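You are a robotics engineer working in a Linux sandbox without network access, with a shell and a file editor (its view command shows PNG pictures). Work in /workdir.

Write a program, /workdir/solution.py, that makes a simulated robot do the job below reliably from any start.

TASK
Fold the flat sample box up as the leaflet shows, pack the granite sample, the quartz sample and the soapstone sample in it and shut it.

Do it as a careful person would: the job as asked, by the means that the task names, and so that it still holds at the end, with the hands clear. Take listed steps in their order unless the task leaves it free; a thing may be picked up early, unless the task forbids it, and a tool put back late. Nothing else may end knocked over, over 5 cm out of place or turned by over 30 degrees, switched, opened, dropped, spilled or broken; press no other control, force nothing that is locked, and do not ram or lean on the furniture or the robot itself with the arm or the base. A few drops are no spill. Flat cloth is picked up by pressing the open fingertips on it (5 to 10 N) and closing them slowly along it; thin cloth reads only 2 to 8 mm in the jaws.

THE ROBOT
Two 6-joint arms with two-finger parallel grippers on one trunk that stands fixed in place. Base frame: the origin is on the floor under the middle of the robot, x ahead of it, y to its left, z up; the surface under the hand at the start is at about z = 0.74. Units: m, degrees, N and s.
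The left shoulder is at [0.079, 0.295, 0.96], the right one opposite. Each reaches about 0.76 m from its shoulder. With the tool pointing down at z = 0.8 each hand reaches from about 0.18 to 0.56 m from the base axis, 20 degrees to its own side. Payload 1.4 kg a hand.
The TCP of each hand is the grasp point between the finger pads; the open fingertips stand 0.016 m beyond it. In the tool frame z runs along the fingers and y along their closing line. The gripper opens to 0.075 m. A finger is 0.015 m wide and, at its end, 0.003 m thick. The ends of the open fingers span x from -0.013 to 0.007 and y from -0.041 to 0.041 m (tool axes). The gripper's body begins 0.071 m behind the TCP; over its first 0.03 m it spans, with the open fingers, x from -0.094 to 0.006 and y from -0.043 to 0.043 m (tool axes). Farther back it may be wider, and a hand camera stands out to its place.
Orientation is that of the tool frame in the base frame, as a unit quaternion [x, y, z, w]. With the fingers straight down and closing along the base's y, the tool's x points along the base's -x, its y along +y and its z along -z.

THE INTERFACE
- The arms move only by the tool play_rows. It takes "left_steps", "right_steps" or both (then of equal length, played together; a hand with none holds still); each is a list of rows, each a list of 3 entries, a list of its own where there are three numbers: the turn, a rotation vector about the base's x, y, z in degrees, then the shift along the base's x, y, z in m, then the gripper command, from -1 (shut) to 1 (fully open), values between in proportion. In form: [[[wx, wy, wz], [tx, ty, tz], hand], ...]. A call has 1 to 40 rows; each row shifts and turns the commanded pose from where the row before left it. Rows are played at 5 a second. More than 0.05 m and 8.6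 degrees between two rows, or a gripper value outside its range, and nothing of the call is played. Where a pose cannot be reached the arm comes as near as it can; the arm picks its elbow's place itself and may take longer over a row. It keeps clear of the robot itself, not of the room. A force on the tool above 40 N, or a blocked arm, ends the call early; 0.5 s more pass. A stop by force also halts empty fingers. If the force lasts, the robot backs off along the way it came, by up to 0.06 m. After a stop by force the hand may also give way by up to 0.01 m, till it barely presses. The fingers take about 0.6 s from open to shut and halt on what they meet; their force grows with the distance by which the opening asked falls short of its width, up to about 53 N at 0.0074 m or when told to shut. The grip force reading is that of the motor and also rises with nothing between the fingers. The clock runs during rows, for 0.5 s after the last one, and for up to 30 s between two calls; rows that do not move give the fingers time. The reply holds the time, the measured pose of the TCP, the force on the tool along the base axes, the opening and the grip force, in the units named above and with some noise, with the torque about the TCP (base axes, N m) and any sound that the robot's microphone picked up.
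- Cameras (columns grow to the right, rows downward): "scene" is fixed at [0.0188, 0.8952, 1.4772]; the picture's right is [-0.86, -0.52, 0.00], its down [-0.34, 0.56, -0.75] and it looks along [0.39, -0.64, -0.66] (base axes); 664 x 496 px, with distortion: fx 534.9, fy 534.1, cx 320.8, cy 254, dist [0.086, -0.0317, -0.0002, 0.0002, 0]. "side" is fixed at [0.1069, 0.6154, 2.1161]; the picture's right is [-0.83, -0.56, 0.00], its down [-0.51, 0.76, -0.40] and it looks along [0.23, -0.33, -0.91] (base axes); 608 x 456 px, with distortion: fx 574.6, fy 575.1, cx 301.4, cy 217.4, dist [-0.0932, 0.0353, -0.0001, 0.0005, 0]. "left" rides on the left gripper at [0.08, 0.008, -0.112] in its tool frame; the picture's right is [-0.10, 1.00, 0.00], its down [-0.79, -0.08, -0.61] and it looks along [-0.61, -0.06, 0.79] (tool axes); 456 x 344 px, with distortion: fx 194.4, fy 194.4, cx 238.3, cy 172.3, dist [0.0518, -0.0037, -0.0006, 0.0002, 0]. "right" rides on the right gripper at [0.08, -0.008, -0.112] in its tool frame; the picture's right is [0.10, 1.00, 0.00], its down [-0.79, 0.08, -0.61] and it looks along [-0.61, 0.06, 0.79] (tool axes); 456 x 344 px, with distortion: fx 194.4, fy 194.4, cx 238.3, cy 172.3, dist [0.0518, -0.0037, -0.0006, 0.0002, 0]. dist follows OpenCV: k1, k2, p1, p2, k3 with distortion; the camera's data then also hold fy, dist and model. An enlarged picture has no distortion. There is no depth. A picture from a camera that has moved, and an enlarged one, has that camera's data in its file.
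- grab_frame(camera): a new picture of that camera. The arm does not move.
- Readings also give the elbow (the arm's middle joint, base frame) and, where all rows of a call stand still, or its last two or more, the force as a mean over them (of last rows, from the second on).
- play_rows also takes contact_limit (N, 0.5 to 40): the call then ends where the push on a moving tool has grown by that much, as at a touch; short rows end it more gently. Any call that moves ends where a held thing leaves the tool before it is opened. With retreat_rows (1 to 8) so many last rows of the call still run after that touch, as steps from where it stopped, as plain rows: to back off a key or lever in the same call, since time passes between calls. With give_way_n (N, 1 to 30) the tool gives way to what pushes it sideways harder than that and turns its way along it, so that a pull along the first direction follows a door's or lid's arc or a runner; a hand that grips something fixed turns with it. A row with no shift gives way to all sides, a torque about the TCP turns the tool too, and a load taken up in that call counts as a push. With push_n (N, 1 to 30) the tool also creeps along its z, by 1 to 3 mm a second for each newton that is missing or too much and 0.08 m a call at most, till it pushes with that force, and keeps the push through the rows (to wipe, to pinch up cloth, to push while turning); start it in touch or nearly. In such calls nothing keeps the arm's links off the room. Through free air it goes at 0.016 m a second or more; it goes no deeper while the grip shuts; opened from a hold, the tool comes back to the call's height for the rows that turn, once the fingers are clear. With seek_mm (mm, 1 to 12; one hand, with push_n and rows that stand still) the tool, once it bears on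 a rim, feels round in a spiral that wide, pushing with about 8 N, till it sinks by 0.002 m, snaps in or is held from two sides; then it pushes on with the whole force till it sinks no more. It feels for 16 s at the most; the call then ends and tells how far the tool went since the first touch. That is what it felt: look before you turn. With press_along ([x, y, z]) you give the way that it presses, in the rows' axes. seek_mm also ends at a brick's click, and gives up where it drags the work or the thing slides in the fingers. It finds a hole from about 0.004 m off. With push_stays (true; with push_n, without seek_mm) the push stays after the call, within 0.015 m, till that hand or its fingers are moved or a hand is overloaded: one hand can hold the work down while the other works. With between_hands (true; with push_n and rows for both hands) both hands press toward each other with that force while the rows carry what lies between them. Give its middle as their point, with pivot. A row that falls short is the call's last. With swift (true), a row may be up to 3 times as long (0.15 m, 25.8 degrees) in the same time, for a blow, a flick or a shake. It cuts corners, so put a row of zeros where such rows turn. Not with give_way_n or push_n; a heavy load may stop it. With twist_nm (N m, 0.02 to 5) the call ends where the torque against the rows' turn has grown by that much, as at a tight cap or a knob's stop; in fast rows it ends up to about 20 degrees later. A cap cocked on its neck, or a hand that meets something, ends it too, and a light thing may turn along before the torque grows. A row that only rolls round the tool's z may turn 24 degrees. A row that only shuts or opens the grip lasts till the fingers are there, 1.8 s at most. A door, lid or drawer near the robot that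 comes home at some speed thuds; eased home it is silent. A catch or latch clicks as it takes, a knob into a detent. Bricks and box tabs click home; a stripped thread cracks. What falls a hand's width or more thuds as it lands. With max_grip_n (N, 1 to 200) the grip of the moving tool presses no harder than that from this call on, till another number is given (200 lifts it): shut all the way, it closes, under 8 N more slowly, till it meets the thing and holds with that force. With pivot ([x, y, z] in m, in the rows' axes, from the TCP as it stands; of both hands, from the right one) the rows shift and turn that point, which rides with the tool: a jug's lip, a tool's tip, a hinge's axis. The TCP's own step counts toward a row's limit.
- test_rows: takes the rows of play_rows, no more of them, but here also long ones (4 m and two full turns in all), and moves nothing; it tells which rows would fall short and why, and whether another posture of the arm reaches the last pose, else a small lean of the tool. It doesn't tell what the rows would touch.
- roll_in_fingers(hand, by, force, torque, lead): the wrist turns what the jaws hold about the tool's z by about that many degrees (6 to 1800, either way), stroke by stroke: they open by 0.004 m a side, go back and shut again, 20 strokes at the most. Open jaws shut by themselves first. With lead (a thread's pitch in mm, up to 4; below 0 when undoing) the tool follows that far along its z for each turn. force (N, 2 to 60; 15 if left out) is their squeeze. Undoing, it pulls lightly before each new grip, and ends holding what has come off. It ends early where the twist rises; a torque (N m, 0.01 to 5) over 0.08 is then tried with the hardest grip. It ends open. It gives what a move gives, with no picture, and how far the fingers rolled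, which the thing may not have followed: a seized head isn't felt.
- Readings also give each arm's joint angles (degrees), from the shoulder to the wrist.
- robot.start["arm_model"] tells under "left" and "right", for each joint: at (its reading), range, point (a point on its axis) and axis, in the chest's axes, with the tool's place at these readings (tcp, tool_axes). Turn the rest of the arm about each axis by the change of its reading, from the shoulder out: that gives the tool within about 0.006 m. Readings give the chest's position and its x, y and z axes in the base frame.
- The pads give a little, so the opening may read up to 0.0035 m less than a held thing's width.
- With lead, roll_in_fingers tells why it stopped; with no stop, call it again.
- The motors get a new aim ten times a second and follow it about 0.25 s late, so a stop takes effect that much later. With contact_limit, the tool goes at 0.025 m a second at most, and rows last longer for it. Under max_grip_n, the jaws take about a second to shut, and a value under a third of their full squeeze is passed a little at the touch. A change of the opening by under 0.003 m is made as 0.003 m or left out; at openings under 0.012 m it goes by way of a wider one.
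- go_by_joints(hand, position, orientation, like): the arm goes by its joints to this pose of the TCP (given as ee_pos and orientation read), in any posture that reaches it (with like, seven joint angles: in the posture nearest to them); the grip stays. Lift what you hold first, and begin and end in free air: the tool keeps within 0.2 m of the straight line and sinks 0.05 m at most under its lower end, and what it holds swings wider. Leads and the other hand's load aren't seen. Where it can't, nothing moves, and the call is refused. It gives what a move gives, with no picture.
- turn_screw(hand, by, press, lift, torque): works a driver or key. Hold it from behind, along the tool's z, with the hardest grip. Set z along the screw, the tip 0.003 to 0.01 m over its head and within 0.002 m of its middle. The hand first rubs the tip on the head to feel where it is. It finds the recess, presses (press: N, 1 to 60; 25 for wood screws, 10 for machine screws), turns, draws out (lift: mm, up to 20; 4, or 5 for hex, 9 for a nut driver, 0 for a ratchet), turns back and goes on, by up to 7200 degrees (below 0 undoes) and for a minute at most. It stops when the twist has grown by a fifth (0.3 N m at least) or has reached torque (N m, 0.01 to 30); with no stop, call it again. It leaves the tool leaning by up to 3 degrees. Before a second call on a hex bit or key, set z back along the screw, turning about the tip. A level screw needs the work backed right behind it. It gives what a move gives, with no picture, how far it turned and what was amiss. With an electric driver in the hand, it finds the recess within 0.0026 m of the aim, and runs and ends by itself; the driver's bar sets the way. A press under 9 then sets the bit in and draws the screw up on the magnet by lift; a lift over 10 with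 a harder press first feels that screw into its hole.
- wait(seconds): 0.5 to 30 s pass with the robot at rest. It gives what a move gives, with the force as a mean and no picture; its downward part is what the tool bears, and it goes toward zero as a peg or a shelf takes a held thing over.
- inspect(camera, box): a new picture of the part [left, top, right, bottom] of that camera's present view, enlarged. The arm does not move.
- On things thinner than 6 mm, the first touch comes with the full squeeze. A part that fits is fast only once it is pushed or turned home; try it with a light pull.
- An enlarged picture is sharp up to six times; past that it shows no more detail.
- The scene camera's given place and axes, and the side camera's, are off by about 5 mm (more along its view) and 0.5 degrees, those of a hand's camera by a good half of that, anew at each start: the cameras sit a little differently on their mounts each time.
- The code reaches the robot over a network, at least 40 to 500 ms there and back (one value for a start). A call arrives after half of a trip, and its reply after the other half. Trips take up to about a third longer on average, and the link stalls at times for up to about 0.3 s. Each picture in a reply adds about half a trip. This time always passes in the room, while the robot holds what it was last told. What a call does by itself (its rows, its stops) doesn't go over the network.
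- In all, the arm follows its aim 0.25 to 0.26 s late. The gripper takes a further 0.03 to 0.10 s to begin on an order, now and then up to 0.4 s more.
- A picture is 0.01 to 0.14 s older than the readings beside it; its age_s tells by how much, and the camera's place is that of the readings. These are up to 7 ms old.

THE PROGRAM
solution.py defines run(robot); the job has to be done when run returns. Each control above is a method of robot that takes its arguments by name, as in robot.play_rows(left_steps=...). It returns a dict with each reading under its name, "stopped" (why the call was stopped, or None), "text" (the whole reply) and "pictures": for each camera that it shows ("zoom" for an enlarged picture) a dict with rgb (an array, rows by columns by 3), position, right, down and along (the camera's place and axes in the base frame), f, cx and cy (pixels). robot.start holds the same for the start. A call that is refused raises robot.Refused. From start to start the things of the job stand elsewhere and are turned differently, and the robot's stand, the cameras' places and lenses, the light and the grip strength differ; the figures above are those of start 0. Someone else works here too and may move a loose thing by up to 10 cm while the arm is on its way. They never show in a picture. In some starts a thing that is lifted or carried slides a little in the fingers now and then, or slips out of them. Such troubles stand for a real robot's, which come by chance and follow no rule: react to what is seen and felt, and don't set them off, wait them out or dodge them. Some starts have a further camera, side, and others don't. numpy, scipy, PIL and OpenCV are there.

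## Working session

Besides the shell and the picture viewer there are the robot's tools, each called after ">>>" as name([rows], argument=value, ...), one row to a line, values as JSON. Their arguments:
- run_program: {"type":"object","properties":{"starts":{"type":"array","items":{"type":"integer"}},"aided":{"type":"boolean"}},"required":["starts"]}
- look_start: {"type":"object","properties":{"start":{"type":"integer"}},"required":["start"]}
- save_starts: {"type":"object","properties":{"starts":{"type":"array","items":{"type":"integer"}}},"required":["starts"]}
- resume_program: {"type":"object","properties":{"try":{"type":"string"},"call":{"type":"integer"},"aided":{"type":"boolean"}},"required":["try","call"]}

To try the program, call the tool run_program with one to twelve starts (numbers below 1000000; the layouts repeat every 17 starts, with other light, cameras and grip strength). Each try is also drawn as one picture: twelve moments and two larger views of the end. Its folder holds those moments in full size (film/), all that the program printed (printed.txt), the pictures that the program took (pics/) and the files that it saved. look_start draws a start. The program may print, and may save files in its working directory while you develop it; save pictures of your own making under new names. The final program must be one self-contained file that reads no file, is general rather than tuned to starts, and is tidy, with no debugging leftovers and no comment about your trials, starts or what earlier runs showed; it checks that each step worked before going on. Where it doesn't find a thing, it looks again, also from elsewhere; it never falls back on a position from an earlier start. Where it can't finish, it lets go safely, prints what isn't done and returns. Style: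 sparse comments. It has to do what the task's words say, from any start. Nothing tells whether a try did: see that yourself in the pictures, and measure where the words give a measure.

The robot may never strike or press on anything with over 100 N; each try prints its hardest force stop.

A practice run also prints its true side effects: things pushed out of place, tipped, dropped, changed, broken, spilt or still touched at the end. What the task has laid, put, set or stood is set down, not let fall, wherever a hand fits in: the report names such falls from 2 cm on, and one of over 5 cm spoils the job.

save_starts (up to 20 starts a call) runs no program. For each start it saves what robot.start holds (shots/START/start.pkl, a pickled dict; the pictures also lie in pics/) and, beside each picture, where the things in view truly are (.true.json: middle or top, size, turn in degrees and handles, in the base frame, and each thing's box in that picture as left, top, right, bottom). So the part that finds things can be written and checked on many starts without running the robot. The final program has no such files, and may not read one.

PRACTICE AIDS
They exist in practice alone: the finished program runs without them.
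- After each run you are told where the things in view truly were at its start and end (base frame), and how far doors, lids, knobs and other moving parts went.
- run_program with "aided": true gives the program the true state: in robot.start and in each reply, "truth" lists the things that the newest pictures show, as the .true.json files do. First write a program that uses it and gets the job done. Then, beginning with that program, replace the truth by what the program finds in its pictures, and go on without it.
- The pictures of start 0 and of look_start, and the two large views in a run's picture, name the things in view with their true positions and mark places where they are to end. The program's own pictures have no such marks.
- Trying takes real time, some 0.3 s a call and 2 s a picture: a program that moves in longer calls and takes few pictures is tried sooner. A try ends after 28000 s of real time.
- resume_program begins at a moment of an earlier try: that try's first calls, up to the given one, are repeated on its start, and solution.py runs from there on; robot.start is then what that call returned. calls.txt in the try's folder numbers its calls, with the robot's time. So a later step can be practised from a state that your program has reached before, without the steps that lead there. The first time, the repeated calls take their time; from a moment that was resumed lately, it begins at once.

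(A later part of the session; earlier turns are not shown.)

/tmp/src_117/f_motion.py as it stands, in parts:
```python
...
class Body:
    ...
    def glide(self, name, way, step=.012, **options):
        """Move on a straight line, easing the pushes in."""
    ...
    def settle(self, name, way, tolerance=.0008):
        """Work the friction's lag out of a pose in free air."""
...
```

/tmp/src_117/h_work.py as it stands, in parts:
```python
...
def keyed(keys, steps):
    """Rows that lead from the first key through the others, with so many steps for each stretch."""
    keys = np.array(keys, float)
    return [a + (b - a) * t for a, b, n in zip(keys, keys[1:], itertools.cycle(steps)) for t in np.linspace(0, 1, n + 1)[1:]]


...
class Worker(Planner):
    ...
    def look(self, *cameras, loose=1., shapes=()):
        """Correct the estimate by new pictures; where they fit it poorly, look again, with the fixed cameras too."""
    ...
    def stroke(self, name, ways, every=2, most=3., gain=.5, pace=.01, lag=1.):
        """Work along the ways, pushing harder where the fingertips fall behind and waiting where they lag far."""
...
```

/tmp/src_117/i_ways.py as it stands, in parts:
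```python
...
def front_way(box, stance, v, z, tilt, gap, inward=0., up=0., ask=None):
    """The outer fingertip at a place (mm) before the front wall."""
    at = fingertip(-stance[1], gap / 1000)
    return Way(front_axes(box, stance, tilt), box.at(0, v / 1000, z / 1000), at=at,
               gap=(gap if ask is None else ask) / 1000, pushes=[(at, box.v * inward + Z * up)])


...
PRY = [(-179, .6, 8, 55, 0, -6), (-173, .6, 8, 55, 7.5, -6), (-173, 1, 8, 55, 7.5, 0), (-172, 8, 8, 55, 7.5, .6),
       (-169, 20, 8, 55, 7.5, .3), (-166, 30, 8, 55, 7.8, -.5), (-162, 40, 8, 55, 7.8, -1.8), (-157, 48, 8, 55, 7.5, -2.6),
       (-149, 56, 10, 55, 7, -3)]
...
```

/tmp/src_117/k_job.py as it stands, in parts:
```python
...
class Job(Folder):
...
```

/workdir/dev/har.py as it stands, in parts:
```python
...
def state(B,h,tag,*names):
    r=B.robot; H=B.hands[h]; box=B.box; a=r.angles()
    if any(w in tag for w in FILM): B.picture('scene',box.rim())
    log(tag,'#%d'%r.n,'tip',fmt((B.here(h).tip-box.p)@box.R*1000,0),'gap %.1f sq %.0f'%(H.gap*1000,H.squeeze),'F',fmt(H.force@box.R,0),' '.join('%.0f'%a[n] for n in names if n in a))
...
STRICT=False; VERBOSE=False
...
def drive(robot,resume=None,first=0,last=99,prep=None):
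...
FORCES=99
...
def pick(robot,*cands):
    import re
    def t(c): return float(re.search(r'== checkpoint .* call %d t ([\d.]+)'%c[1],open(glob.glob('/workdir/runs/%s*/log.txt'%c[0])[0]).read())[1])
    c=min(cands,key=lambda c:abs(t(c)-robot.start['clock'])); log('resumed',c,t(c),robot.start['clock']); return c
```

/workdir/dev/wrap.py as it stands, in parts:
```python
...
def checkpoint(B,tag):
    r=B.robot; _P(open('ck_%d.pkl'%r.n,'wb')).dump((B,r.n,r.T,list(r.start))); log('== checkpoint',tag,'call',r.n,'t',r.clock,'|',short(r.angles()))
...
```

```bash
cd /workdir; cat src/f_motion.py src/g_plan.py; cat dev/wrap.py dev/har.py; cat /tmp/roll_tr.py
```

```text
# ---------------------------------------------------------------- motion

OPEN = 0.075
STAND = 0.165               # how near even a command may come to the robot's stand
STRAIN = np.radians(16), .13       # an arm that trails its command by much more, at a joint or the tool, counts as blocked


def fingertip(side, gap, x=0.):
    """Inner corner of a fingertip in the tool frame."""
    return np.array([x, side * gap / 2, TIP])


class Way:
    """A true pose of the tool, with its opening and the pushes that it is to give."""

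    def __init__(self, R, point, at=(0, 0, 0), gap=None, pushes=()):
        self.R, self.p, self.gap, self.pushes = R, point - R @ at, gap, pushes

    def moved(self, shift, gap=None):
        return Way(self.R, self.p + shift, gap=self.gap if gap is None else gap)

    def pushing(self, at, force):
        return Way(self.R, self.p, gap=self.gap, pushes=[*self.pushes, (at, force)])

    def eased(self, share):
        return Way(self.R, self.p, gap=self.gap, pushes=[(at, force * share) for at, force in self.pushes])

    @property
    def tip(self):
        return self.p + self.R[:, 2] * TIP


class Hand:
    """Turns true poses into commands for a soft arm, and its readings into joint angles."""

    def __init__(self, start, name):
        self.name, self.arm = name, Arm(start, name)
        self.lead, self.load, self.asked, self.swinging = np.zeros(6), np.zeros(6), OPEN, False
        self.read(start)
        self.halt()
        camera = View(start['pictures'][name])
        p, R = self.pose
        self.mount = R.T @ (camera.p - p), R.T @ camera.R

    def read(self, reply):
        if self.name + '_ee_pos' in reply:
            R = Rotation.from_quat(reply[self.name + '_orientation']).as_matrix()
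            self.pose = np.array(reply[self.name + '_ee_pos']), R
            self.q = (self.arm.ik(*self.pose)[0] + np.radians(reply[self.name + '_joint angles'])[self.arm.joints]) / 2
            self.gap, self.squeeze = reply[self.name + '_opening'], reply[self.name + '_gripper_force']
            self.force = np.array(reply[self.name + '_contact_force'])

    def halt(self, aim=None):
        self.aim, self.goal, self.trim = self.q if aim is None else aim, self.q, np.zeros(6)
        self.load = SERVO * (self.aim - self.q)

    def relax(self):
        """At rest in free air, the command can be no farther from the readings than friction allows."""
        self.aim = self.q + np.clip(self.aim - self.q, -2 * FRICTION, 2 * FRICTION)

    @property
    def posture(self):
        lag = self.goal - self.q
        load = self.load + SERVO * (lag - np.clip(lag, -FRICTION / 2, FRICTION / 2))
        return self.q + self.arm.sag(self.q) - PLAY * self.lead - GEAR * load

    def stand_off(self, q, gap):
        p, R = self.arm.fk(q)
        return ((SHUT_CLOUD + CLOUD_SPREAD * gap) @ R[0]).min() + p[0] - STAND

    def strain(self, q, pushes, gap):
        """Joint torques for the pushes, and the share of them that can be asked for."""
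        if not pushes:
            return np.zeros(6), 1
        load = self.arm.torque(q, pushes)
        share, at = 1 / max(1, abs(load / SERVO).max() / STRAIN[0]), self.arm.fk(q)[0]
        while share > .3:
            aim = q + share * load / SERVO
            if norm(self.arm.fk(aim)[0] - at) < STRAIN[1] and self.stand_off(aim, gap) > .005:
                break
            share -= .04
        return load, share

    def command(self, q, pushes=(), gap=None):
        self.load = np.multiply(*self.strain(q, pushes, max(gap or 0, self.gap)))
        goal = q - self.arm.sag(q) + GEAR * self.load
        self.lead = np.clip(self.lead + (goal - self.goal) / np.radians(.15), -1, 1)
        self.goal = goal
        aim = goal + self.load / SERVO + (.9 * FRICTION + PLAY) * self.lead + self.trim
        return np.clip(aim, *(self.arm.limits + [.02, -.02]).T)

    def step(self, q):
        (p0, R0), (p1, R1) = self.arm.fk(self.aim), self.arm.fk(q)
        self.aim = q
        return np.degrees(rlog(R1 @ R0.T)), p1 - p0


class Body:
    """The robot's two hands and its cameras."""

    def __init__(self, robot):
        self.robot = robot
        self.hands = {name: Hand(robot.start, name) for name in SIDE}
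        self.fixed = {name: View(picture) for name, picture in robot.start['pictures'].items() if name not in SIDE}
        self.world = World({n: h.arm for n, h in self.hands.items()}, {n: h.posture for n, h in self.hands.items()})
        self.tables, self.jammed, self.clicks = {}, False, 0

    def call(self, control, **arguments):
        reply = getattr(self.robot, control)(**arguments)
        for hand in self.hands.values():
            hand.read(reply)
        self.clicks += str(reply.get('heard')).count('click')
        return reply

    def here(self, name):
        hand = self.hands[name]
        p, R = self.world.tool(name, hand.posture)
        return Way(R, p, gap=hand.asked)

    def play(self, aims, pace=.02, turn=6., **options):
        """Play joint aims and openings, as many for each hand; tells whether all were played."""
        rows, passed = {name: [] for name in aims}, {name: [(self.hands[name].aim, self.hands[name].asked)] for name in aims}
        for row in zip(*aims.values()):
            moves = [self.hands[name].step(q) for name, (q, _) in zip(aims, row)]
            n = int(max(max(norm(w) / turn, norm(d) / pace) for w, d in moves)) + 1
            for name, (q, gap), (w, d) in zip(aims, row, moves):
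                hand = self.hands[name]
                gaps = np.linspace(hand.asked, hand.asked if gap is None else np.clip(gap, 0, OPEN), n + 1)[1:]
                rows[name] += [[(w / n).tolist(), (d / n).tolist(), float(2 * g / OPEN - 1)] for g in gaps]
                passed[name] += zip(np.linspace(passed[name][-1][0], q, n + 1)[1:], gaps)
                hand.asked = gaps[-1]
                hand.swinging = abs(q - passed[name][-7:][0][0]).max() > .07
        total = len(next(iter(rows.values())))
        for part in np.array_split(np.arange(total), (total + 39) // 40):
            reply = self.call('play_rows', **{name + '_steps': rows[name][part[0]:part[-1] + 1] for name in rows}, **options)
            lag_log(self, rows, reply)  #dbg
            self.jammed = bool(reply['stopped']) and 'left the tool' not in reply['stopped']
            short = {key.split()[0]: str(reply[key]) for key in reply if 'out of reach' in key}
            if reply['stopped'] or short:
                last = re.search(r'row (\d+)', reply['stopped'] or ' '.join(short.values()))
                i = part[0] + (min(int(last[1]), len(part)) if last else len(part))
                for name in rows:
                    (before, _), (aim, self.hands[name].asked) = passed[name][i - 1:i + 1]
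                    self.hands[name].halt((before + aim) / 2 if name in short else aim)
                for name in SIDE if reply['stopped'] else ():
                    self.hands[name].halt()
                return False
        return True

    def follow(self, paths, **options):
        aims = {}
        for name, ways in paths.items():
            aims[name] = []
            for way in ways:
                q, margin = self.world.joints(name, way.p, way.R)
                if margin < -3:
                    raise Trouble('the %s hand cannot reach its work' % name)
                aims[name].append((q, way))
        return self.play({name: [(self.hands[name].command(q, way.pushes, way.gap), way.gap) for q, way in aims[name]]
                          for name in aims}, **options)

    def glide(self, name, way, step=.012, **options):
        """Move on a straight line, easing the pushes in."""
        here = self.here(name)
        w = rlog(way.R @ here.R.T)
        n = int(max(norm(way.p - here.p) / step, norm(w) / .1)) + 1
        ways = [Way(rexp(w * t) @ here.R, here.p + (way.p - here.p) * t, gap=way.gap, pushes=way.pushes)
                for t in np.linspace(0, 1, n + 1)[1:]]
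        return self.follow({name: ways}, **options)

    def settle(self, name, way, tolerance=.0008):
        """Work the friction's lag out of a pose in free air."""
        hand = self.hands[name]
        self.glide(name, way)
        settle_log(self, name, way)  #dbg
        if self.here(name).p[2] > way.p[2] + .012:
            raise Trouble('the %s hand has come down on something' % name)
        for _ in range(3):
            here = self.here(name)
            if norm(here.p - way.p) + .05 * norm(rlog(here.R @ way.R.T)) < tolerance:
                break
            miss = self.world.joints(name, way.p, way.R)[0] - hand.posture
            off = abs(miss) > np.radians(.07)
            stuck = off & (miss * hand.lead > 0)
            hand.trim += np.clip(miss, -.02, .02) * np.where(stuck, 1, .5 * off)
            hand.lead = np.where(off, np.sign(miss), hand.lead)
            self.follow({name: [way]})

    def jaws(self, name, gap, rows=1, **options):
        return self.play({name: [(self.hands[name].aim, gap)] * rows}, **options)

    def view(self, name, picture):
        view = View(picture)
        view.name, view.table = name, self.tables.get(name, view.table)
        view.mount = self.hands[name].mount if name in SIDE else (self.fixed[name].p, self.fixed[name].R)
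        view.postures = {n: (h.posture, h.gap) for n, h in self.hands.items()}
        return self.world.aim(view)

    def picture(self, name, around=None):
        """A picture of a camera, enlarged to the given points if there are any."""
        if name in SIDE and self.hands[name].swinging:
            self.hands[name].swinging = False
            self.call('wait', seconds=1.5)
        if around is None:
            return self.view(name, self.call('grab_frame', camera=name)['pictures'][name])
        camera = self.fixed[name]
        uv = camera.project(around)
        low, high = np.clip(uv.min(0) - 12, 0, camera.size - 60), np.clip(uv.max(0) + 12, 60, camera.size)
        reply = self.call('inspect', camera=name, box=[int(v) for v in np.r_[low, np.maximum(high, low + 60)]])
        return self.view(name, reply['pictures']['zoom'])
# ---------------------------------------------------------------- clearance and travel

REST = 9                    # rows for which the arm goes on settling after a fast move, unseen by its motors


def raised(q, by):
    return q - np.radians(by) * np.array([0, 1, .3, -1.3 if q[3] + np.radians(by) < 1.2 else 0, 0, 0])


class Planner(Body):
    """Keeps the arms off the table, the card, the other things and each other."""

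    def solid(self, name, q, gap):
        p, R = self.world.tool(name, q)
        centres, radii = self.hands[name].arm.link_balls(q)
        points = (SHUT_CLOUD + CLOUD_SPREAD * gap) @ R.T + p
        return np.vstack([points, centres]), np.r_[np.zeros(len(points)), radii]

    def standing(self, name):
        return self.solid(name, self.hands[name].posture, self.hands[name].gap)

    def clearance(self, solid, box, other=None, working=False):
        """Least distance to anything; the fingers of a working hand may touch the card and the table."""
        P, r = solid
        n = len(SHUT_CLOUD)
        body = np.r_[SHUT_CLOUD[:, 2] < -.05 if working else np.ones(n, bool), np.ones(len(P) - n, bool)]
        card = box.distance(P[body]) - r[body]
        moving = np.r_[:n, n + 8:len(P)]
        mount = norm(np.maximum(P[moving][:, ::2] - [STAND - .005, .89], 0)) - r[moving]
        things = np.where(body, self.room.distance(P), self.room.distance(P, tall=True)) - r
        least = min(card.min(), (P[body, 2] - r[body]).min() - TABLE, mount.min(), things.min(),
                    (cdist(P[:n], P[n:n + 6]) - r[n:n + 6]).min())
        if other is not None:
            least = min(least, (cdist(P, other[0]) - r[:, None] - other[1]).min() - .025)
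        return least

    def rate(self, name, ways, boxes, other=None, enough=-9.):
        """How comfortably a hand can take these poses: 1 is ample, below 0 it cannot."""
        hand, joints = self.hands[name], [self.world.joints(name, way.p, way.R) for way in ways]
        worth = min(1., min(margin for _, margin in joints) / 12)
        for (q, _), way, box in zip(joints, ways, itertools.cycle(boxes)):
            if worth > enough:
                load, share = hand.strain(q, way.pushes, way.gap)
                worth = min(worth, self.clearance(self.solid(name, q, way.gap), box, other, True) / .015, share * 2.5 - 1,
                            max(hand.stand_off(q + load / SERVO, way.gap) / .04, 0) if way.pushes else 1)
        return worth

    def travel(self, name, way, rest=REST):
        """Go through free air, by way of higher poses where the direct way is not clear."""
        hand, box, other = self.hands[name], self.world.box, self.standing(OTHER[name])
        gap = max(hand.gap, hand.asked if way.gap is None else way.gap)
        ends = [hand.posture, self.world.joints(name, way.p, way.R)[0]]

        def free(q):
            return self.clearance(self.solid(name, q, gap), box, other)

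        def between(stops):
            return [a + (b - a) * t for a, b in zip(stops, stops[1:])
                    for t in np.linspace(0, 1, int(abs(b - a).max() / .08) + 2)[1:]]

        routes = [ends] + [[ends[0], raised(ends[0], a), raised(ends[1], b), ends[1]]
                           for a, b in ((6, 6), (12, 12), (4, 20), (20, 4), (20, 20), (30, 30), (42, 42))]
        for base in (ends[0][0], ends[1][0], (ends[0][0] + ends[1][0]) / 2):
            for roll in (ends[0][5], ends[1][5]):
                high = np.r_[base, np.radians([-10, 85, 55, 90]), roll]
                routes.append([ends[0], raised(ends[0], 15), high, raised(ends[1], 15), ends[1]])
        floor = [free(q) - .003 for q in ends]
        best = None
        for route in routes:
            qs = between(route)
            spare = min(free(q) - min(.025, *[f + .04 * abs(q - e).max() for f, e in zip(floor, ends)]) for q in qs)
            if best is None or spare > best[0]:
                best = spare, qs
            if spare > 0:
                break
        if best[0] < -.02:
            raise Trouble('the %s hand finds no free way' % name)
        arrived = self.play({name: [(hand.command(q), way.gap) for q in best[1] + ends[1:] * rest]}, pace=.04, turn=8)
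        if not arrived and (self.jammed or norm(self.here(name).p - way.p) > .03):
            raise Trouble('the %s hand was stopped on its way' % name)
        relax_log(self, name)  #dbg
        hand.relax()


# ================================================================ development harness
import pickle, glob, sys, io, traceback, time
np.set_printoptions(precision=4,suppress=True,linewidth=200)
LOG=open('log.txt','w')
def log(*a): print(*a,file=LOG,flush=True)
def fmt(v,n=1): return '['+' '.join('%.*f'%(n,x) for x in np.ravel(v))+']'
TRUE_NAME={'flap':'lid flap','front':'front wall','top':'wall top','inner':'inner wall','back':'back wall','left':'left side','right':'right side','left wing':'left lid wing','right wing':'right lid wing'}
class Proxy:
    def __init__(s,robot):
        s.r=robot; s.start=robot.start; s.Refused=robot.Refused; s.n=0; s.T={}; s.fresh={}; s.clock=0; s.note(robot.start)
    def note(s,r):
        if 'truth' in r:
            s.fresh={t['name'].replace('flat sample box ',''):t for t in r['truth']}; s.T.update(s.fresh)
        s.clock=r.get('clock',getattr(s,'clock',0))
    def __getattr__(s,name):
        if name.startswith('_'): raise AttributeError(name)
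        def f(**k):
            s.n+=1; r=getattr(s.r,name)(**k); s.note(r)
            odd={a:b for a,b in r.items() if a not in s.start and a not in('truth','pictures') and not any(w in a for w in('stops so far','stopped','allow a turn','taken','times;','mean force','mean_force'))}
            if r.get('stopped') or odd: log('   #%d'%s.n,name,'STOP' if r.get('stopped') else '',str(r.get('stopped') or '')[:160],str(odd)[:260])
            for line in r.get('text','').split('\n'):
                if any(w in line.lower() for w in ('click','sound','heard','thud','crack','snap')): log('   #%d'%s.n,'SOUND',line[:200])
            return r
        return f
    def angles(s): return {n:s.T[TRUE_NAME.get(n,n)]['now'] for n in NAMES[1:] if 'now' in s.T.get(TRUE_NAME.get(n,n),{})}
def short(d): return ' '.join('%s=%.0f'%(''.join(w[0] for w in n.split()) if ' ' in n else n,a) for n,a in d.items() if abs(a)>.9)
class _P(pickle.Pickler):
    def persistent_id(s,o):
        if isinstance(o,Proxy): return 'robot'
        if isinstance(o,type) and globals().get(o.__name__) is o and o.__name__ not in('Rotation','cKDTree'): return o.__name__
    def reducer_override(s,o):
        c=type(o)
        if not isinstance(o,(type,Proxy)) and globals().get(c.__name__) is c and hasattr(o,'__dict__') and c.__name__ not in('Rotation','cKDTree'):
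            import copyreg; return copyreg._reconstructor,(c,object,None),o.__dict__
        return NotImplemented
class _U(pickle.Unpickler):
    def persistent_load(s,i): return s.robot if i=='robot' else globals()[i]
def checkpoint(B,tag):
    r=B.robot; _P(open('ck_%d.pkl'%r.n,'wb')).dump((B,r.n,r.T,list(r.start))); log('== checkpoint',tag,'call',r.n,'t',r.clock,'|',short(r.angles()))
def restore(robot,run,n):
    u=_U(open(glob.glob('/workdir/runs/%s*/ck_%d.pkl'%(run,n))[0],'rb')); u.robot=robot
    B,robot.n,T,keys=u.load(); robot.T={**T,**robot.T}; robot.start={**dict.fromkeys(keys),**robot.start}; [B.__dict__.setdefault(k,v) for k,v in DEFAULTS.items()]; return B
def dump(o,name): _P(open(name,'wb')).dump(o)
def lag_log(B,rows,reply):
    for h in SIDE:
        H=B.hands[h]; p,R=H.arm.fk(H.aim); d=norm(p-H.pose[0]); a=np.degrees(norm(rlog(R@H.pose[1].T)))
        if not reply['stopped'] and d>.15 and d>LAGMAX[0]+.003 or not reply['stopped'] and a>27 and a>LAGMAX[1]+.5:
            LAGMAX[:]=np.maximum(LAGMAX,(d,a))
            if LAGS: log('   lagmax #%d'%B.robot.n,lag(B,h))
LAGMAX=np.zeros(2); LAGS=False
def auto(robot):
    import re
    for f in sorted(glob.glob('/workdir/runs/*/log.txt'))[::-1]:
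        for m in re.finditer(r'== checkpoint .* call (\d+) t ([\d.]+)',open(f).read()):
            if abs(float(m[2])-robot.start['clock'])<.06:
                d=f.split('/')[-2]; B=load_(d,int(m[1]))
                if norm(B.hands['left'].pose[0]-robot.start['left_ee_pos'])<.002: log('resumed',d,m[1]); return d,int(m[1])
def load_(run,n):
    u=_U(open(glob.glob('/workdir/runs/%s*/ck_%d.pkl'%(run,n))[0],'rb')); u.robot=None; return u.load()[0]
def after(B,name,tag=None):
    f=getattr(type(B),name)
    def g(s,*a,**k):
        r=f(s,*a,**k); s.args=a; checkpoint(s,tag or name); return r
    setattr(type(B),name,g)
DEFAULTS={'clicks':0}
def where(B,tag):
    B.picture('scene',B.box.rim()); t=truebox(B); box=B.box
    log('   @',tag,'#%d'%B.robot.n,'true',fmt(np.array(t['centre'][:2])*1000,0),t['yaw'],'est',fmt(box.p[:2]*1000,0),'%.1f'%box.yaw,*['%s tip %s F %s'%(h[0],fmt(B.here(h).tip*1000-[0,0,740],0),fmt(B.hands[h].force,0)) for h in SIDE],lag(B,'right'))
def spy(B,name):
    f=getattr(type(B),name)
    def g(s,*a,**k):
        try: return f(s,*a,**k)
        finally: where(s,name)
    setattr(type(B),name,g)
Hand.swinging=False
WATCH=('front','top','inner','back','lid','flap','left front ear'); TRACE=set(); SAVE=False; FILM=set()
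def truebox(B): return B.robot.T.get('flat sample box')
def lag(B,h):
    H=B.hands[h]; p,R=H.arm.fk(H.aim); return '%s lag %.0fmm %.0fdeg q%s'%(h[0],norm(p-H.pose[0])*1000,np.degrees(norm(rlog(R@H.pose[1].T))),fmt(np.degrees(H.aim-H.q),0))
def relax_log(B,h):
    H=B.hands[h]; k=abs(H.aim-H.q)/FRICTION
    if k.max()>5: log('   relax #%d'%B.robot.n,h,fmt(np.degrees(H.aim-H.q)))
def settle_log(B,h,way):
    m=(B.here(h).p-way.p)*1000
    if norm(m)>6: log('   settle #%d'%B.robot.n,sys._getframe(2).f_code.co_name,fmt(m))
def pry_log(B,h,panel,L,angle):
    if not VERBOSE: return
    H=B.hands[h]; w=B.here(h); e=[(w.p+w.R@fingertip(s*L.k,H.gap)-L.pivot) for s in(-1,1)]
    log('     pry %.0f true %.1f gap %.1f sq %.0f'%(angle,B.robot.angles()[panel],H.gap*1000,H.squeeze),'inner',fmt([e[0]@L.out*1000,e[0][2]*1000+1.5]),'outer',fmt([e[1]@L.out*1000,e[1][2]*1000+1.5]),'F',fmt([H.force@L.out,H.force[2]],0),'box',fmt(((np.array(truebox(B)['centre'])-B.box.p)@L.out*1000),1))
def trace(B,h,i,miss,extra):
    if sys._getframe(2).f_code.co_name in TRACE:
        H=B.hands[h]; R=B.box.R; a=B.robot.angles()
        log('    ~',i,'miss',fmt(miss@R*1000),'gap %.1f sq %.0f'%(H.gap*1000,H.squeeze),'x',fmt(extra@R),short({n:a[n] for n in a if n in WATCH}),'box',fmt(((np.array(truebox(B)['centre'])-B.box.p)@R*1000)[:2],0))
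def state(B,h,tag,*names):
    r=B.robot; H=B.hands[h]; box=B.box; a=r.angles()
    if any(w in tag for w in FILM): B.picture('scene',box.rim())
    log(tag,'#%d'%r.n,'tip',fmt((B.here(h).tip-box.p)@box.R*1000,0),'gap %.1f sq %.0f'%(H.gap*1000,H.squeeze),'F',fmt(H.force@box.R,0),' '.join('%.0f'%a[n] for n in names if n in a))
def log_stone(B,n,s):
    t=B.robot.T.get(n+' sample')
    if s is None or t is None: return log('  stone',n,s and '%.2f'%s.score,t and t['centre'])
    log('  stone',n,'%.2f'%s.score,'err',fmt((s.p-t['centre'])[:2]@rot(Z,s.yaw)[:2,:2]*1000,0),'%.0f'%wrap(s.yaw-t['yaw'],180),'true',fmt((np.array(t['centre'])-B.box.p)@B.box.R*1000,0),t.get('tilt'))
def log_stones(B,found):
    for n in TINTS: log_stone(B,n,B.stones.get(n))
def on_trouble(B,t):
    log('   at #%d'%B.robot.n,short(B.robot.angles()))
    if STRICT: raise SystemExit
STRICT=False; VERBOSE=False
def review_log(B,name,shapes,scores):
    A=np.array([s[name] for s in shapes]); t=B.robot.angles()[name]; far=abs(A-t)>20
    if VERBOSE or scores[~far].max()<scores[far].max()+8 or scores.max()>scores[0]+5: log('  review',name,'est %.0f best %.0f true %.0f'%(A[0],A[scores.argmax()],t),'sc %.0f near %.0f far %.0f'%(scores[0],scores[~far].max(),scores[far].max()))
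_trial,_accept=World.trial,World.accept
def trial(W,views,shapes,pose=None):
    r=_trial(W,views,shapes,pose); CUR.robot.shapes=shapes; return r
def accept(W,views,tr,least=.3):
    r=CUR.robot; shapes=r.shapes; before=(W.x.copy(),W.cov.copy()); ok=_accept(W,views,tr,least); t=truebox(CUR); box=W.box; a=r.angles(); share=tr[0]; sc=getattr(W,'scores',None)
    if SAVE and (shapes or not ok or SAVE>1): dump((W.arms,before,[slim(v) for v in views],shapes,a,t),'look_%d.pkl'%r.n)
    off={n:box.angle[n]-a[n] for n in a if abs(box.angle[n]-a[n])>(5.5 if 'ear' not in n else 10) and not(n in('top','inner') and a.get('top',0)>60 and abs(box.angle['top']+box.angle['inner']-a['top']-a.get('inner',0))<12)}
    err=t and np.r_[(box.p-t['centre'])[:2]*1000,wrap(box.yaw-t['yaw'])]
    new=set(off)-getattr(r,'off',set()) if 'off' in r.__dict__ else off; r.off=set(off)
    if (shapes and (VERBOSE or sc[1]>sc[0]+7)) or new or not ok or share<.4 or (t and norm(err)>10):
        log('  look #%d'%r.n,''.join(v.name[:2] for v in views),'%.2f'%share,'' if ok else 'NO',fmt(err,0) if t else '',' '.join('%.0f/%.0f'%(box.angle[n],a.get(n,-99)) for n in (shapes[0] if shapes else ())),('sc %.0f %.0f %s'%(sc[0],sc[1],fmt(list(sc[2].values()),0)) if shapes else ''),('OFF '+short(off)) if off else '')
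    return ok
def slim(v):
    import copy; v=copy.copy(v); v.light=v.warmth=None; return v
World.trial=trial; World.accept=accept
_hinit=Hand.__init__
def drive(robot,resume=None,first=0,last=99,prep=None):
    global CUR
    t0=time.time(); robot=Proxy(robot)
    CUR=B=restore(robot,*resume) if resume else Job(robot)
    if prep: prep(B)
    try:
        for i,(what,*step) in list(enumerate(B.steps()))[first:last+1]:
            B.attempt(B.steps()[:i+1])
            if 'steps' not in B.__dict__: checkpoint(B,'%d %s (%.0fs)'%(i,what,time.time()-t0))
        print('DONE')
    except Trouble as t: log('GAVE UP',t); print('GAVE UP',t)
    except SystemExit: print('STRICT')
    except Exception: log(traceback.format_exc()); print('CRASH')
    t=truebox(B); log('end',short(robot.angles()))
FORCES=99
_follow=Body.follow
def follow(B,paths,**k):
    try: return _follow(B,paths,**k)
    finally:
        for h,ways in paths.items():
            H=B.hands[h]; ask=sum((f for _,f in ways[-1].pushes),np.zeros(3))
            if norm(H.force)>FORCES or B.jammed:
                log('    F #%d'%B.robot.n,sys._getframe(1).f_code.co_name,sys._getframe(2).f_code.co_name,'ask',fmt(-ask,0),'read',fmt(H.force,0),'off',fmt((B.here(h).tip-ways[-1].tip)*1000,0),'q',fmt(np.degrees(H.q),0),lag(B,h))
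Body.follow=follow
def before(B,name,tag=None):
    f=getattr(type(B),name)
    def g(s,*a,**k):
        s.args=a; checkpoint(s,'before %s %s'%(name,a[:1])); return f(s,*a,**k)
    setattr(type(B),name,g)
def pick(robot,*cands):
    import re
    def t(c): return float(re.search(r'== checkpoint .* call %d t ([\d.]+)'%c[1],open(glob.glob('/workdir/runs/%s*/log.txt'%c[0])[0]).read())[1])
    c=min(cands,key=lambda c:abs(t(c)-robot.start['clock'])); log('resumed',c,t(c),robot.start['clock']); return c
def trace(B,h,i,miss,extra):
    if sys._getframe(2).f_code.co_name in TRACE or sys._getframe(1).f_code.co_name in TRACE:
        H=B.hands[h]; box=B.box; R=box.R; a=B.robot.angles(); w=B.here(h); way=sys._getframe(1).f_locals['part'][-1]
        def tips(w,g): return sorted((((w.p+w.R@fingertip(s,g)-box.p)@R*1000)[1:] for s in(1,-1)),key=lambda c:c[0])
        log('  ~%2d'%i,'is',*[fmt(c,0) for c in tips(w,H.gap)],'m',fmt((miss@R*1000)[1:],0),'sq %.0f'%H.squeeze,'x',fmt((extra@R)[1:]),'F',fmt((H.force@R)[1:],0),fmt([a[n] for n in('front','top','inner')],0),'ears',fmt([a[n] for n in('left front ear','right front ear','left','right')],0),'box %.0f'%((np.array(truebox(B)['centre'])-box.p)@R*1000)[1])
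```

```bash
cd /workdir; sed -n '/checkpoint 2/,$p' runs/117_start106691/log.txt | cut -c1-230 | head -90
```

```text
== checkpoint 2 fold the ears in (594s) call 223 t 470.0 | left=77 lfe=89 lbe=89 right=77 rfe=87 rbe=90
front (15, -1) ('right', 0.055, 44, 1) 0.52
   settle #227 prop_wall [-3.1 -4.2 -7.7]
  propped #232 tip [71 45 18] gap 57.3 sq 10 F [2 2 15] 77 92
  lifted #249 tip [22 -68 55] gap 54.8 sq 0 F [1 0 -2] 0 -0 -0
  lifted #262 tip [7 -79 82] gap 54.8 sq 0 F [-3 -3 -1] 0 0 0
  lifted #281 tip [22 -67 55] gap 54.8 sq 0 F [1 0 -2] 0 -0 -0
  lifted #295 tip [6 -84 80] gap 54.8 sq 0 F [-3 -3 -1] 0 -0 0
   #308 play_rows STOP stopped in row 9 (right hand): the arm was blocked (hand on something outside); the commanded pose is now the measured one {}
    F #308 work stroke ask [-0 7 6] read [-0 1 1] off [-1 1 2] q [-38 38 106 26 73 -38] l lag 0mm 0deg q[0 0 0 0 0 0]
    F #308 work stroke ask [0 -5 17] read [-2 -7 1] off [-3 0 -1] q [66 74 43 16 72 -14] r lag 0mm 0deg q[0 0 0 0 0 0]
TROUBLE the left hand met too much resistance
   at #308 left=77 lfe=89 lbe=89 right=86 rfe=87 rbe=90
  review right est 84 best 72 true 80 sc 164 near 186 far 124
  review right front ear est 86 best 86 true 87 sc 31 near 31 far 31
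  review right back ear est 94 best 104 true 90 sc 49 near 54 far 46
  look #347 rileleleleleleririscsi 0.75  [-4 2 -0]   OFF right=-6
  stone granite 0.58 err [1 5] 1 true [-8 381 24] 0
  stone quartz 0.61 err [3 -2] 1 true [18 454 24] 0
  stone soapstone 0.62 err [4 -2] 0 true [43 528 24] 0
bench [0.371 0.366 -180.000] 0.54 cost 0.36 
drag left ('left', 0, 0, 1) 2 2 [0.014 0.000 0.764]
   relax #348 left [0.0 2.4 -3.1 1.6 0.4 -0.3]
bench [0.371 0.366 -180.000] 0.55 cost 0.36 
front (15, -1) ('right', 0.055, 44, 1) 0.55
  propped #368 tip [72 44 19] gap 56.3 sq 6 F [4 4 15] 77 92
   #379 play_rows STOP stopped in row 9 (right hand): the arm was blocked (hand on something outside); the commanded pose is now the measured one {}
    F #379 work stroke ask [-0 7 6] read [1 0 1] off [-0 2 3] q [-39 37 108 25 73 -39] l lag 0mm 0deg q[0 0 0 0 0 0]
    F #379 work stroke ask [0 -5 17] read [-1 -4 3] off [-3 1 -0] q [66 73 45 15 72 -14] r lag 0mm 0deg q[0 0 0 0 0 0]
TROUBLE the left hand met too much resistance
   at #379 left=77 lfe=88 lbe=89 right=90 rfe=87 rbe=90
  look #418 rileleleleleleririscsi 0.75  [-4 2 -0] 2/0 -1/-0 -2/0 sc 404 404 [0 0 0] OFF rbe=11
  review right est 74 best 68 true 79 sc 121 near 127 far 92
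  review right front ear est 85 best 0 true 87 sc 26 near 31 far 36
  review right back ear est 95 best 96 true 84 sc 20 near 21 far 20
  look #418 rileleleleleleririscsi 0.76  [-4 2 -0]   OFF rfe=-87 rbe=11
  stone granite 0.52 err [-0 2] -0 true [-20 381 24] 0
  stone quartz 0.59 err [4 6] 1 true [6 453 24] 0
  stone soapstone 0.56 err [2 2] 0 true [32 527 24] 0
bench [0.371 0.366 -180.000] 0.65 cost 0.37 
ears {'right front ear': 0} 0.83
   relax #419 left [1.4 1.3 -1.9 0.1 0.9 0.5]
   relax #420 right [-0.4 1.9 -3.9 2.3 1.2 -0.7]
   settle #427 fold_ear [-1.3 -6.3 -0.5]
  ear 154 #432 tip [88 -56 15] gap 17.7 sq 0 F [0 -3 -2] 154 77 87
  released #434 tip [85 -94 16] gap 47.5 sq 0 F [1 2 1] 90 77 79
  look #438 lesc 0.68  [-5 2 -0] 82/90 sc 14 17 [88] OFF right=-6 rbe=11
  review right front ear est 82 best 82 true 90 sc 22 near 22 far 17
  review right back ear est 95 best 95 true 84 sc 18 near 18 far 15
bench [0.371 0.366 -180.000] 0.53 cost 0.37 
front (15, -1) ('right', 0.055, 44, 1) 0.53
   relax #448 right [0.0 -0.7 3.3 -3.3 0.3 -0.7]
   settle #450 prop_wall [-5.4 2.6 -6.8]
  propped #455 tip [72 43 20] gap 55.0 sq 3 F [1 -1 14] 77 92
   #466 play_rows STOP stopped in row 9 (right hand): the arm was blocked (hand on something outside); the commanded pose is now the measured one {}
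    F #466 work stroke ask [-0 7 6] read [-1 -0 2] off [1 2 3] q [-39 37 107 25 73 -39] l lag 0mm 0deg q[0 0 0 0 0 0]
    F #466 work stroke ask [0 -5 17] read [-3 -7 2] off [-4 1 1] q [66 75 41 17 71 -14] r lag 0mm 0deg q[0 0 0 0 0 0]
TROUBLE the left hand met too much resistance
   at #466 left=77 lfe=88 lbe=89 right=86 rfe=90 rbe=84
  look #505 rileleleleleleririscsi 0.77  [-5 2 0]   OFF right=-6
  review left front ear est 90 best 88 true 88 sc 82 near 88 far 57
  review right front ear est 82 best 88 true 90 sc 29 near 31 far 27
  review right back ear est 94 best 96 true 84 sc 33 near 34 far 27
  stone granite 0.56 err [2 6] 2 true [-12 382 24] 0
  stone quartz 0.60 err [3 6] 3 true [14 455 24] 0
  stone soapstone 0.60 err [4 2] 1 true [41 528 24] 0
bench [0.359 0.378 -176.000] 0.46 cost 0.46 
drag left ('left', 0, 0, 1) 3 3 [0.021 -0.011 -2.975]
   relax #506 left [-0.0 2.7 -3.8 2.2 0.5 -0.0]
bench [0.371 0.366 -180.000] 0.53 cost 0.37 
drag left ('left', 0, 0, 1) 2 2 [-0.008 0.009 4.626]
bench [0.371 0.366 -180.000] 0.53 cost 0.37 
front (10, -1) ('right', 0.055, 44, 1) 0.55
  propped #537 tip [72 41 20] gap 55.5 sq 3 F [2 1 14] 77 92
  lifted #554 tip [19 -71 56] gap 55.3 sq 0 F [-1 -2 -2] 0 -0 -0
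  lifted #569 tip [8 -84 81] gap 55.3 sq 0 F [-2 -3 -1] 0 -0 0
   #587 play_rows STOP stopped in row 3 (right hand): the arm was blocked (hand on something outside); the commanded pose is now the measured one {}
    F #587 work stroke ask [-0 7 3] read [0 0 -0] off [-25 -57 -8] q [-33 34 105 45 70 -34] l lag 0mm 0deg q[0 0 0 0 0 0]
    F #587 work stroke ask [0 -5 17] read [-4 -7 2] off [-3 3 -0] q [66 74 44 15 72 -14] r lag 0mm 0deg q[0 0 0 0 0 0]
TROUBLE the left hand met too much resistance
   at #587 left=77 lfe=88 lbe=89 right=86 rfe=90 rbe=84
  review right est 82 best 76 true 80 sc 154 near 177 far 119
  review right front ear est 83 best 96 true 90 sc 33 near 34 far 28
  stone granite 0.68 err [2 5] 0 true [-17 380 24] 0
  stone quartz 0.67 err [4 2] -0 true [8 453 24] 0
  stone soapstone 0.65 err [3 -1] -0 true [34 527 24] 0
bench [0.371 0.366 -180.000] 0.52 cost 0.36 
drag left ('left', 0, 0, 1) 2 2 [0.007 -0.001 0.524]
bench [0.371 0.366 -180.000] 0.53 cost 0.36 
front (10, -1) ('right', 0.055, 44, 1) 0.54
```

```bash
cd /workdir; for r in runs/117_*; do echo $r; grep -E "^front|lifted|checkpoint 2|TROUBLE" $r/log.txt | cut -c1-150; done
```

```text
runs/117_start106691
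== checkpoint 2 fold the ears in (594s) call 223 t 470.0 | left=77 lfe=89 lbe=89 right=77 rfe=87 rbe=90
front (15, -1) ('right', 0.055, 44, 1) 0.52
  lifted #249 tip [22 -68 55] gap 54.8 sq 0 F [1 0 -2] 0 -0 -0
  lifted #262 tip [7 -79 82] gap 54.8 sq 0 F [-3 -3 -1] 0 0 0
  lifted #281 tip [22 -67 55] gap 54.8 sq 0 F [1 0 -2] 0 -0 -0
  lifted #295 tip [6 -84 80] gap 54.8 sq 0 F [-3 -3 -1] 0 -0 0
TROUBLE the left hand met too much resistance
front (15, -1) ('right', 0.055, 44, 1) 0.55
TROUBLE the left hand met too much resistance
front (15, -1) ('right', 0.055, 44, 1) 0.53
TROUBLE the left hand met too much resistance
front (10, -1) ('right', 0.055, 44, 1) 0.55
  lifted #554 tip [19 -71 56] gap 55.3 sq 0 F [-1 -2 -2] 0 -0 -0
  lifted #569 tip [8 -84 81] gap 55.3 sq 0 F [-2 -3 -1] 0 -0 0
TROUBLE the left hand met too much resistance
front (10, -1) ('right', 0.055, 44, 1) 0.54
TROUBLE the left hand met too much resistance
front (15, -1) ('right', 0.055, 44, 1) 0.51
TROUBLE the left hand met too much resistance
runs/117_start107629
== checkpoint 2 fold the ears in (583s) call 247 t 471.4 | top=1 inner=1 left=77 lfe=87 lbe=88 right=79 rfe=87 rbe=90
front (15, -1) ('right', 0.055, 50, 1) 0.51
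  lifted #273 tip [-5 -114 58] gap 55.4 sq 2 F [1 -5 -1] 25 11 10
  lifted #288 tip [0 -102 79] gap 55.1 sq 1 F [-2 -6 -1] 48 8 7
TROUBLE the left wing does not stay folded
runs/117_start124432
== checkpoint 2 fold the ears in (652s) call 252 t 495.3 | left=84 lfe=87 lbe=89 right=78 rfe=88 rbe=88
front (10, -1) ('right', 0.055, 44, 1) 0.65
  lifted #278 tip [9 -79 64] gap 55.5 sq 0 F [-3 -1 1] 1 -1 -1
  lifted #293 tip [5 -81 83] gap 55.5 sq 0 F [-3 -2 -2] 0 0 0
  lifted #311 tip [-5 -127 60] gap 56.1 sq 3 F [1 -7 1] 24 16 12
  lifted #326 tip [0 -101 77] gap 55.8 sq 2 F [-2 -7 -0] 48 11 8
runs/117_start128776
== checkpoint 2 fold the ears in (557s) call 227 t 454.8 | left=78 lfe=88 lbe=87 right=79 rfe=87 rbe=87
front (10, -1) ('right', 0.045, 44, 1) 0.82
  lifted #252 tip [14 -80 59] gap 55.0 sq 0 F [-2 -2 -3] 1 -0 -0
  lifted #267 tip [8 -82 84] gap 55.0 sq 0 F [-4 -3 0] 0 -0 0
  lifted #286 tip [17 -78 57] gap 55.0 sq 0 F [1 0 -2] 1 -0 -0
  lifted #301 tip [8 -83 82] gap 55.0 sq 0 F [-3 -2 -1] 0 -0 0
  lifted #320 tip [14 -79 58] gap 55.0 sq 0 F [1 0 -2] 1 -0 -0
  lifted #335 tip [8 -83 83] gap 55.0 sq 0 F [-3 -3 -0] 0 -0 0
TROUBLE the front wall does not come up
front (10, -1) ('right', 0.055, 44, 1) 0.75
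  lifted #401 tip [15 -78 59] gap 55.0 sq 0 F [3 1 -2] 1 -0 -0
  lifted #416 tip [5 -83 84] gap 55.0 sq 0 F [-3 -3 0] 0 -0 0
  lifted #435 tip [14 -78 59] gap 55.0 sq 0 F [-1 -1 -2] 0 -0 -0
  lifted #450 tip [6 -84 83] gap 55.0 sq 0 F [-5 -3 -1] 0 0 0
  lifted #469 tip [-1 -128 59] gap 55.4 sq 4 F [1 -7 1] 24 14 13
  lifted #484 tip [-2 -101 79] gap 55.0 sq 1 F [-5 -7 -1] 51 9 7
runs/117_start148719
== checkpoint 2 fold the ears in (615s) call 222 t 497.0 | left=78 lfe=90 lbe=89 right=79 rfe=88 rbe=90
front (15, -1) ('right', 0.055, 50, 1) 0.51
  lifted #248 tip [20 -69 55] gap 54.8 sq 0 F [3 1 -2] 0 1 1
  lifted #263 tip [-1 -106 80] gap 55.0 sq 2 F [-3 -6 -1] 43 10 8
runs/117_start150695
== checkpoint 2 fold the ears in (650s) call 234 t 530.0 | left=79 lfe=89 lbe=88 right=77 rfe=86 rbe=90
front (10, -1) ('right', 0.055, 44, 1) 0.65
  lifted #259 tip [2 -127 60] gap 55.0 sq 3 F [1 -7 1] 25 14 13
  lifted #274 tip [2 -101 79] gap 54.6 sq 1 F [-3 -6 0] 51 8 7
runs/117_start67342
== checkpoint 2 fold the ears in (571s) call 215 t 449.0 | top=1 inner=1 left=80 lfe=87 lbe=87 right=78 rfe=85 rbe=89
front (15, -1) ('right', 0.045, 50, 1) 0.58
  lifted #253 tip [-3 -128 59] gap 55.9 sq 4 F [1 -8 0] 23 14 13
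  lifted #268 tip [-4 -105 80] gap 55.5 sq 2 F [-2 -7 1] 47 9 8
runs/117_start73091
== checkpoint 2 fold the ears in (592s) call 240 t 496.8 | left=82 lfe=88 lbe=88 right=78 rfe=85 rbe=88
front (10, -1) ('right', 0.055, 38, 1) 0.71
  lifted #265 tip [19 -75 57] gap 54.6 sq 0 F [0 -0 -2] 0 -0 -0
  lifted #280 tip [10 -82 84] gap 54.6 sq 0 F [0 -1 -1] 0 0 0
  lifted #299 tip [1 -125 61] gap 55.2 sq 3 F [1 -7 1] 26 14 13
  lifted #314 tip [3 -96 78] gap 54.9 sq 2 F [-4 -5 -2] 54 7 6
runs/117_start73895
== checkpoint 2 fold the ears in (644s) call 217 t 454.8 | left=76 lfe=88 lbe=89 right=77 rfe=87 rbe=88
front (10, -1) ('right', 0.045, 44, 1) 0.82
  lifted #241 tip [-1 -126 61] gap 56.2 sq 3 F [2 -7 2] 25 14 13
  lifted #256 tip [3 -99 79] gap 55.7 sq 1 F [-5 -7 -1] 51 9 8
runs/117_start76273
== checkpoint 2 fold the ears in (720s) call 305 t 642.8 | left=87 lfe=89 lbe=90 right=78 rfe=87 rbe=90
front (0, -1) ('right', 0.045, 44, 1) 0.82
  lifted #329 tip [8 -79 60] gap 55.4 sq 0 F [-2 -2 -2] 0 -0 0
  lifted #344 tip [-0 -98 80] gap 55.6 sq 1 F [-3 -5 -1] 54 9 7
runs/117_start80220
TROUBLE the left does not stay folded
== checkpoint 2 fold the ears in (906s) call 436 t 853.9 | top=1 inner=1 left=81 lfe=86 lbe=89 right=79 rfe=88 rbe=90
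front (10, -1) ('right', 0.055, 44, 1) 0.75
  lifted #461 tip [-0 -123 61] gap 55.4 sq 3 F [-2 -7 1] 30 14 12
  lifted #476 tip [0 -96 78] gap 55.1 sq 1 F [-5 -6 -3] 55 7 6
runs/117_start84432
== checkpoint 2 fold the ears in (638s) call 229 t 494.5 | left=78 lfe=89 lbe=88 right=79 rfe=86 rbe=89
front (0, -1) ('right', 0.045, 44, 1) 0.82
  lifted #253 tip [-3 -126 62] gap 55.4 sq 3 F [-1 -7 1] 27 14 13
  lifted #268 tip [-3 -100 79] gap 55.0 sq 1 F [-5 -5 0] 52 9 7
```

```bash
cd /workdir; (cat /tmp/roll_tr.py; cat <<'E'
SAVE=False; FORCES=36; STRICT=True; TRACE={'lift_front'}
def lift_front(self, stance):
    checkpoint(self,'before lift')
    for keys in PRY, :
        tilt = keys[0][2]
        self.glide('left', front_way(self.box, stance, -188, 25, tilt, 55))
        self.look('left')
        box = self.box
        self.settle('left', front_way(box, stance, -181, 4, tilt, 55), .001)
        self.stroke('left', [front_way(box, stance, *key) for key in keys[:1] * 3 + keyed(keys, (3, 3, 2, 2, 2, 3, 3))][:14],
                    every=1, gain=0, pace=.008)
        state(self, 'left', '  lifted', 'front', 'top', 'inner')
    raise SystemExit
Job.lift_front=lift_front
def run(robot): drive(robot,pick(robot,('117_start106691',223),('117_start128776',227),('117_start73091',240)),3,3)
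E
) | ./mk.sh; cat src/c_card.py | head -60; cat src/b_arm.py | head -50
```

```text
# ---------------------------------------------------------------- the blank
# Box frame: u to the right, v toward the lid, origin under the middle of the floor panel.

THICK = 0.003


def cut_pattern():
    def both(half):
        return half + [(-u, v) for u, v in half[::-1]]
    panels = {
        'floor': ('', (0, 0), (1, 0), both([(96.2, -81.5), (96.2, 81.5)])),
        'front': ('floor', (0, -81.5), (-1, 0), both([(97.7, -125.3), (97.7, -87), (96.2, -81.5)])),
        'top': ('front', (0, -125.3), (-1, 0), both([(93.5, -131.3), (93.5, -125.3)])),
        'inner': ('top', (0, -131.3), (-1, 0),
                  both([(35.5, -173), (38.6, -176), (68.2, -176), (71.3, -173), (90.3, -173), (93.5, -131.3)])),
        'back': ('floor', (0, 81.5), (1, 0), both([(96.2, 81.5), (96.2, 125)])),
        'lid': ('back', (0, 125), (1, 0), both([(92.4, 125), (92.4, 277)])),
        'flap': ('lid', (0, 277), (1, 0), both([(87.3, 277), (75, 311)]))}
    for name, s in SIDE.items():
        for part, parent, pivot, axis, outline in (
                ('', 'floor', (96.2, 0), (0, -s), [(96.2, -78.6), (139, -78.6), (139, 78.6), (96.2, 78.6)]),
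                (' front ear', name, (118.5, -78.6), (-1, 0),
                 [(100, -134.3), (127, -134.3), (137, -115), (137, -78.6), (100, -78.6)]),
                (' back ear', name, (118.5, 78.6), (1, 0),
                 [(99.8, 78.6), (137, 78.6), (137, 108), (127, 127.7), (99.8, 127.7)]),
                (' wing', 'lid', (92.4, 205), (0, -s),
                 [(92.4, 130.8), (99.5, 132.3), (105, 135.9), (112, 143.3), (119.4, 154.5), (126.4, 168),
                  (126.4, 256), (92.4, 270)])):
            panels[name + part] = parent, (s * pivot[0], pivot[1]), axis, [(s * u, v) for u, v in outline][::s]
    names = list(panels)
    parent, pivot, axis, outline = zip(*panels.values())
    return (names, [names.index(p) if p else -1 for p in parent], np.c_[np.array(pivot) / 1000, np.zeros(len(names))],
            np.c_[np.array(axis), np.zeros(len(names))], [np.array(o) / 1000 for o in outline])


NAMES, PARENT, PIVOT, AXIS, OUTLINE = cut_pattern()
PANEL = {name: i for i, name in enumerate(NAMES)}
EARS = [name for name in NAMES if 'ear' in name]
SLOTS = [np.array([(s * 34.5, -78), (s * 34.5, -73), (s * 71.7, -73), (s * 71.7, -78)][::s]) / 1000 for s in (1, -1)]
LOW, HIGH = (np.array([np.r_[end(o, 0), 0] for o in OUTLINE]) for end in (np.min, np.max))
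CARRIED_BY = np.eye(len(NAMES))
for _i in range(1, len(NAMES)):
    CARRIED_BY[_i] += CARRIED_BY[PARENT[_i]]


def rim_pieces(length=.011):
    """Short pieces of all panel borders: panel, middle, outward normal, half length, hinge (0 for a cut edge)."""
    pieces = []
    for i, outline in enumerate(OUTLINE):
        for poly in [outline] + (SLOTS if i == 0 else []):
            for a, b in zip(poly, np.roll(poly, -1, 0)):
                span = norm(b - a)
                n, t = round(span / length), (b - a) / span
                for k in range(n):
                    p, out = a + (b - a) * (k + .5) / n, np.array([t[1], -t[0]])
                    mates = [max(i, j) for j in range(len(NAMES)) if (PARENT[j] == i or PARENT[i] == j)
                             and inside(OUTLINE[j], (p + out * .0005)[None])[0]]
                    pieces.append((i, np.r_[p, 0], np.r_[out, 0], .4 * span / n, max(mates, default=0)))
    return [np.array(column) for column in zip(*pieces)]

# ---------------------------------------------------------------- arm model

SERVO = np.array([80., 80., 80., 10., 10., 10.])                # N m / rad
GEAR = np.radians([.12, .12, .12, .5, .5, .5])                  # rad / N m, unseen by the motors
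PLAY = np.radians([.2, .04, .02, .05, .1, .05])
FRICTION = np.radians([.25, .78, .55, .43, .42, .41])
TIP = 0.016


def hand_blocks(opening):
    """Convex blocks of the gripper in the tool frame, eight corners each."""
    def block(*levels):
        return np.vstack([grid(xs, ys, [z]) for z, xs, ys in levels]) / 1000
    g = opening * 500
    blocks = []
    for s in (1, -1):
        end = (16, (-7, 7), (s * g, s * (g + 3)))
        waist = (-12, (-30, 7), (s * g, s * (g + 7)))
        root = (-58, (-80, 7), (s * g, s * (g + 23)))
        rack = [(z, (-95, 7), (s * (g - 42), s * (g + 24))) for z in (-58, -72)]
        blocks += [block(end, waist), block(waist, root), block(*rack)]
    blocks.append(block(*[(z, (-94, 7), (-48, 48)) for z in (-71, -90)]))
    blocks.append(block(*[(z, (-74, -14), (-30, 30)) for z in (-90, -195)]))
    blocks.append(block((-102, (-14, 90), (-22, 22)), (-142, (-14, 112), (-22, 22))))
    return blocks


def finger_distance(Q, opening):
    """Rough distance of points in the tool frame from the fingers."""
    x, y, z = Q.T
    width, thickness = (np.interp(z, (-.058, -.012, TIP), size) for size in ((.08, .03, .007), (.023, .007, .003)))
    y = abs(y) - opening / 2
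    return np.max([z - TIP, -.06 - z, x - .007, .7 * (-x - width), y - thickness, -y], 0)


def cloud(blocks, spacing=.03):
    points = []
    for b in blocks:
        sizes = [norm(b[4] - b[0]), norm(b[6] - b[4]), norm(b[5] - b[4])]
        w = grid(*[np.linspace(0, 1, int(s / spacing) + 2) for s in sizes])
        w = w[((w == 0) | (w == 1)).any(1)]
        points.append(np.where(grid(*[(0, 1)] * 3)[None], w[:, None], 1 - w[:, None]).prod(2) @ b)
    return np.vstack(points)


SHUT_CLOUD = cloud(hand_blocks(0))
CLOUD_SPREAD = (cloud(hand_blocks(.05)) - SHUT_CLOUD) / .05


class Arm:
```

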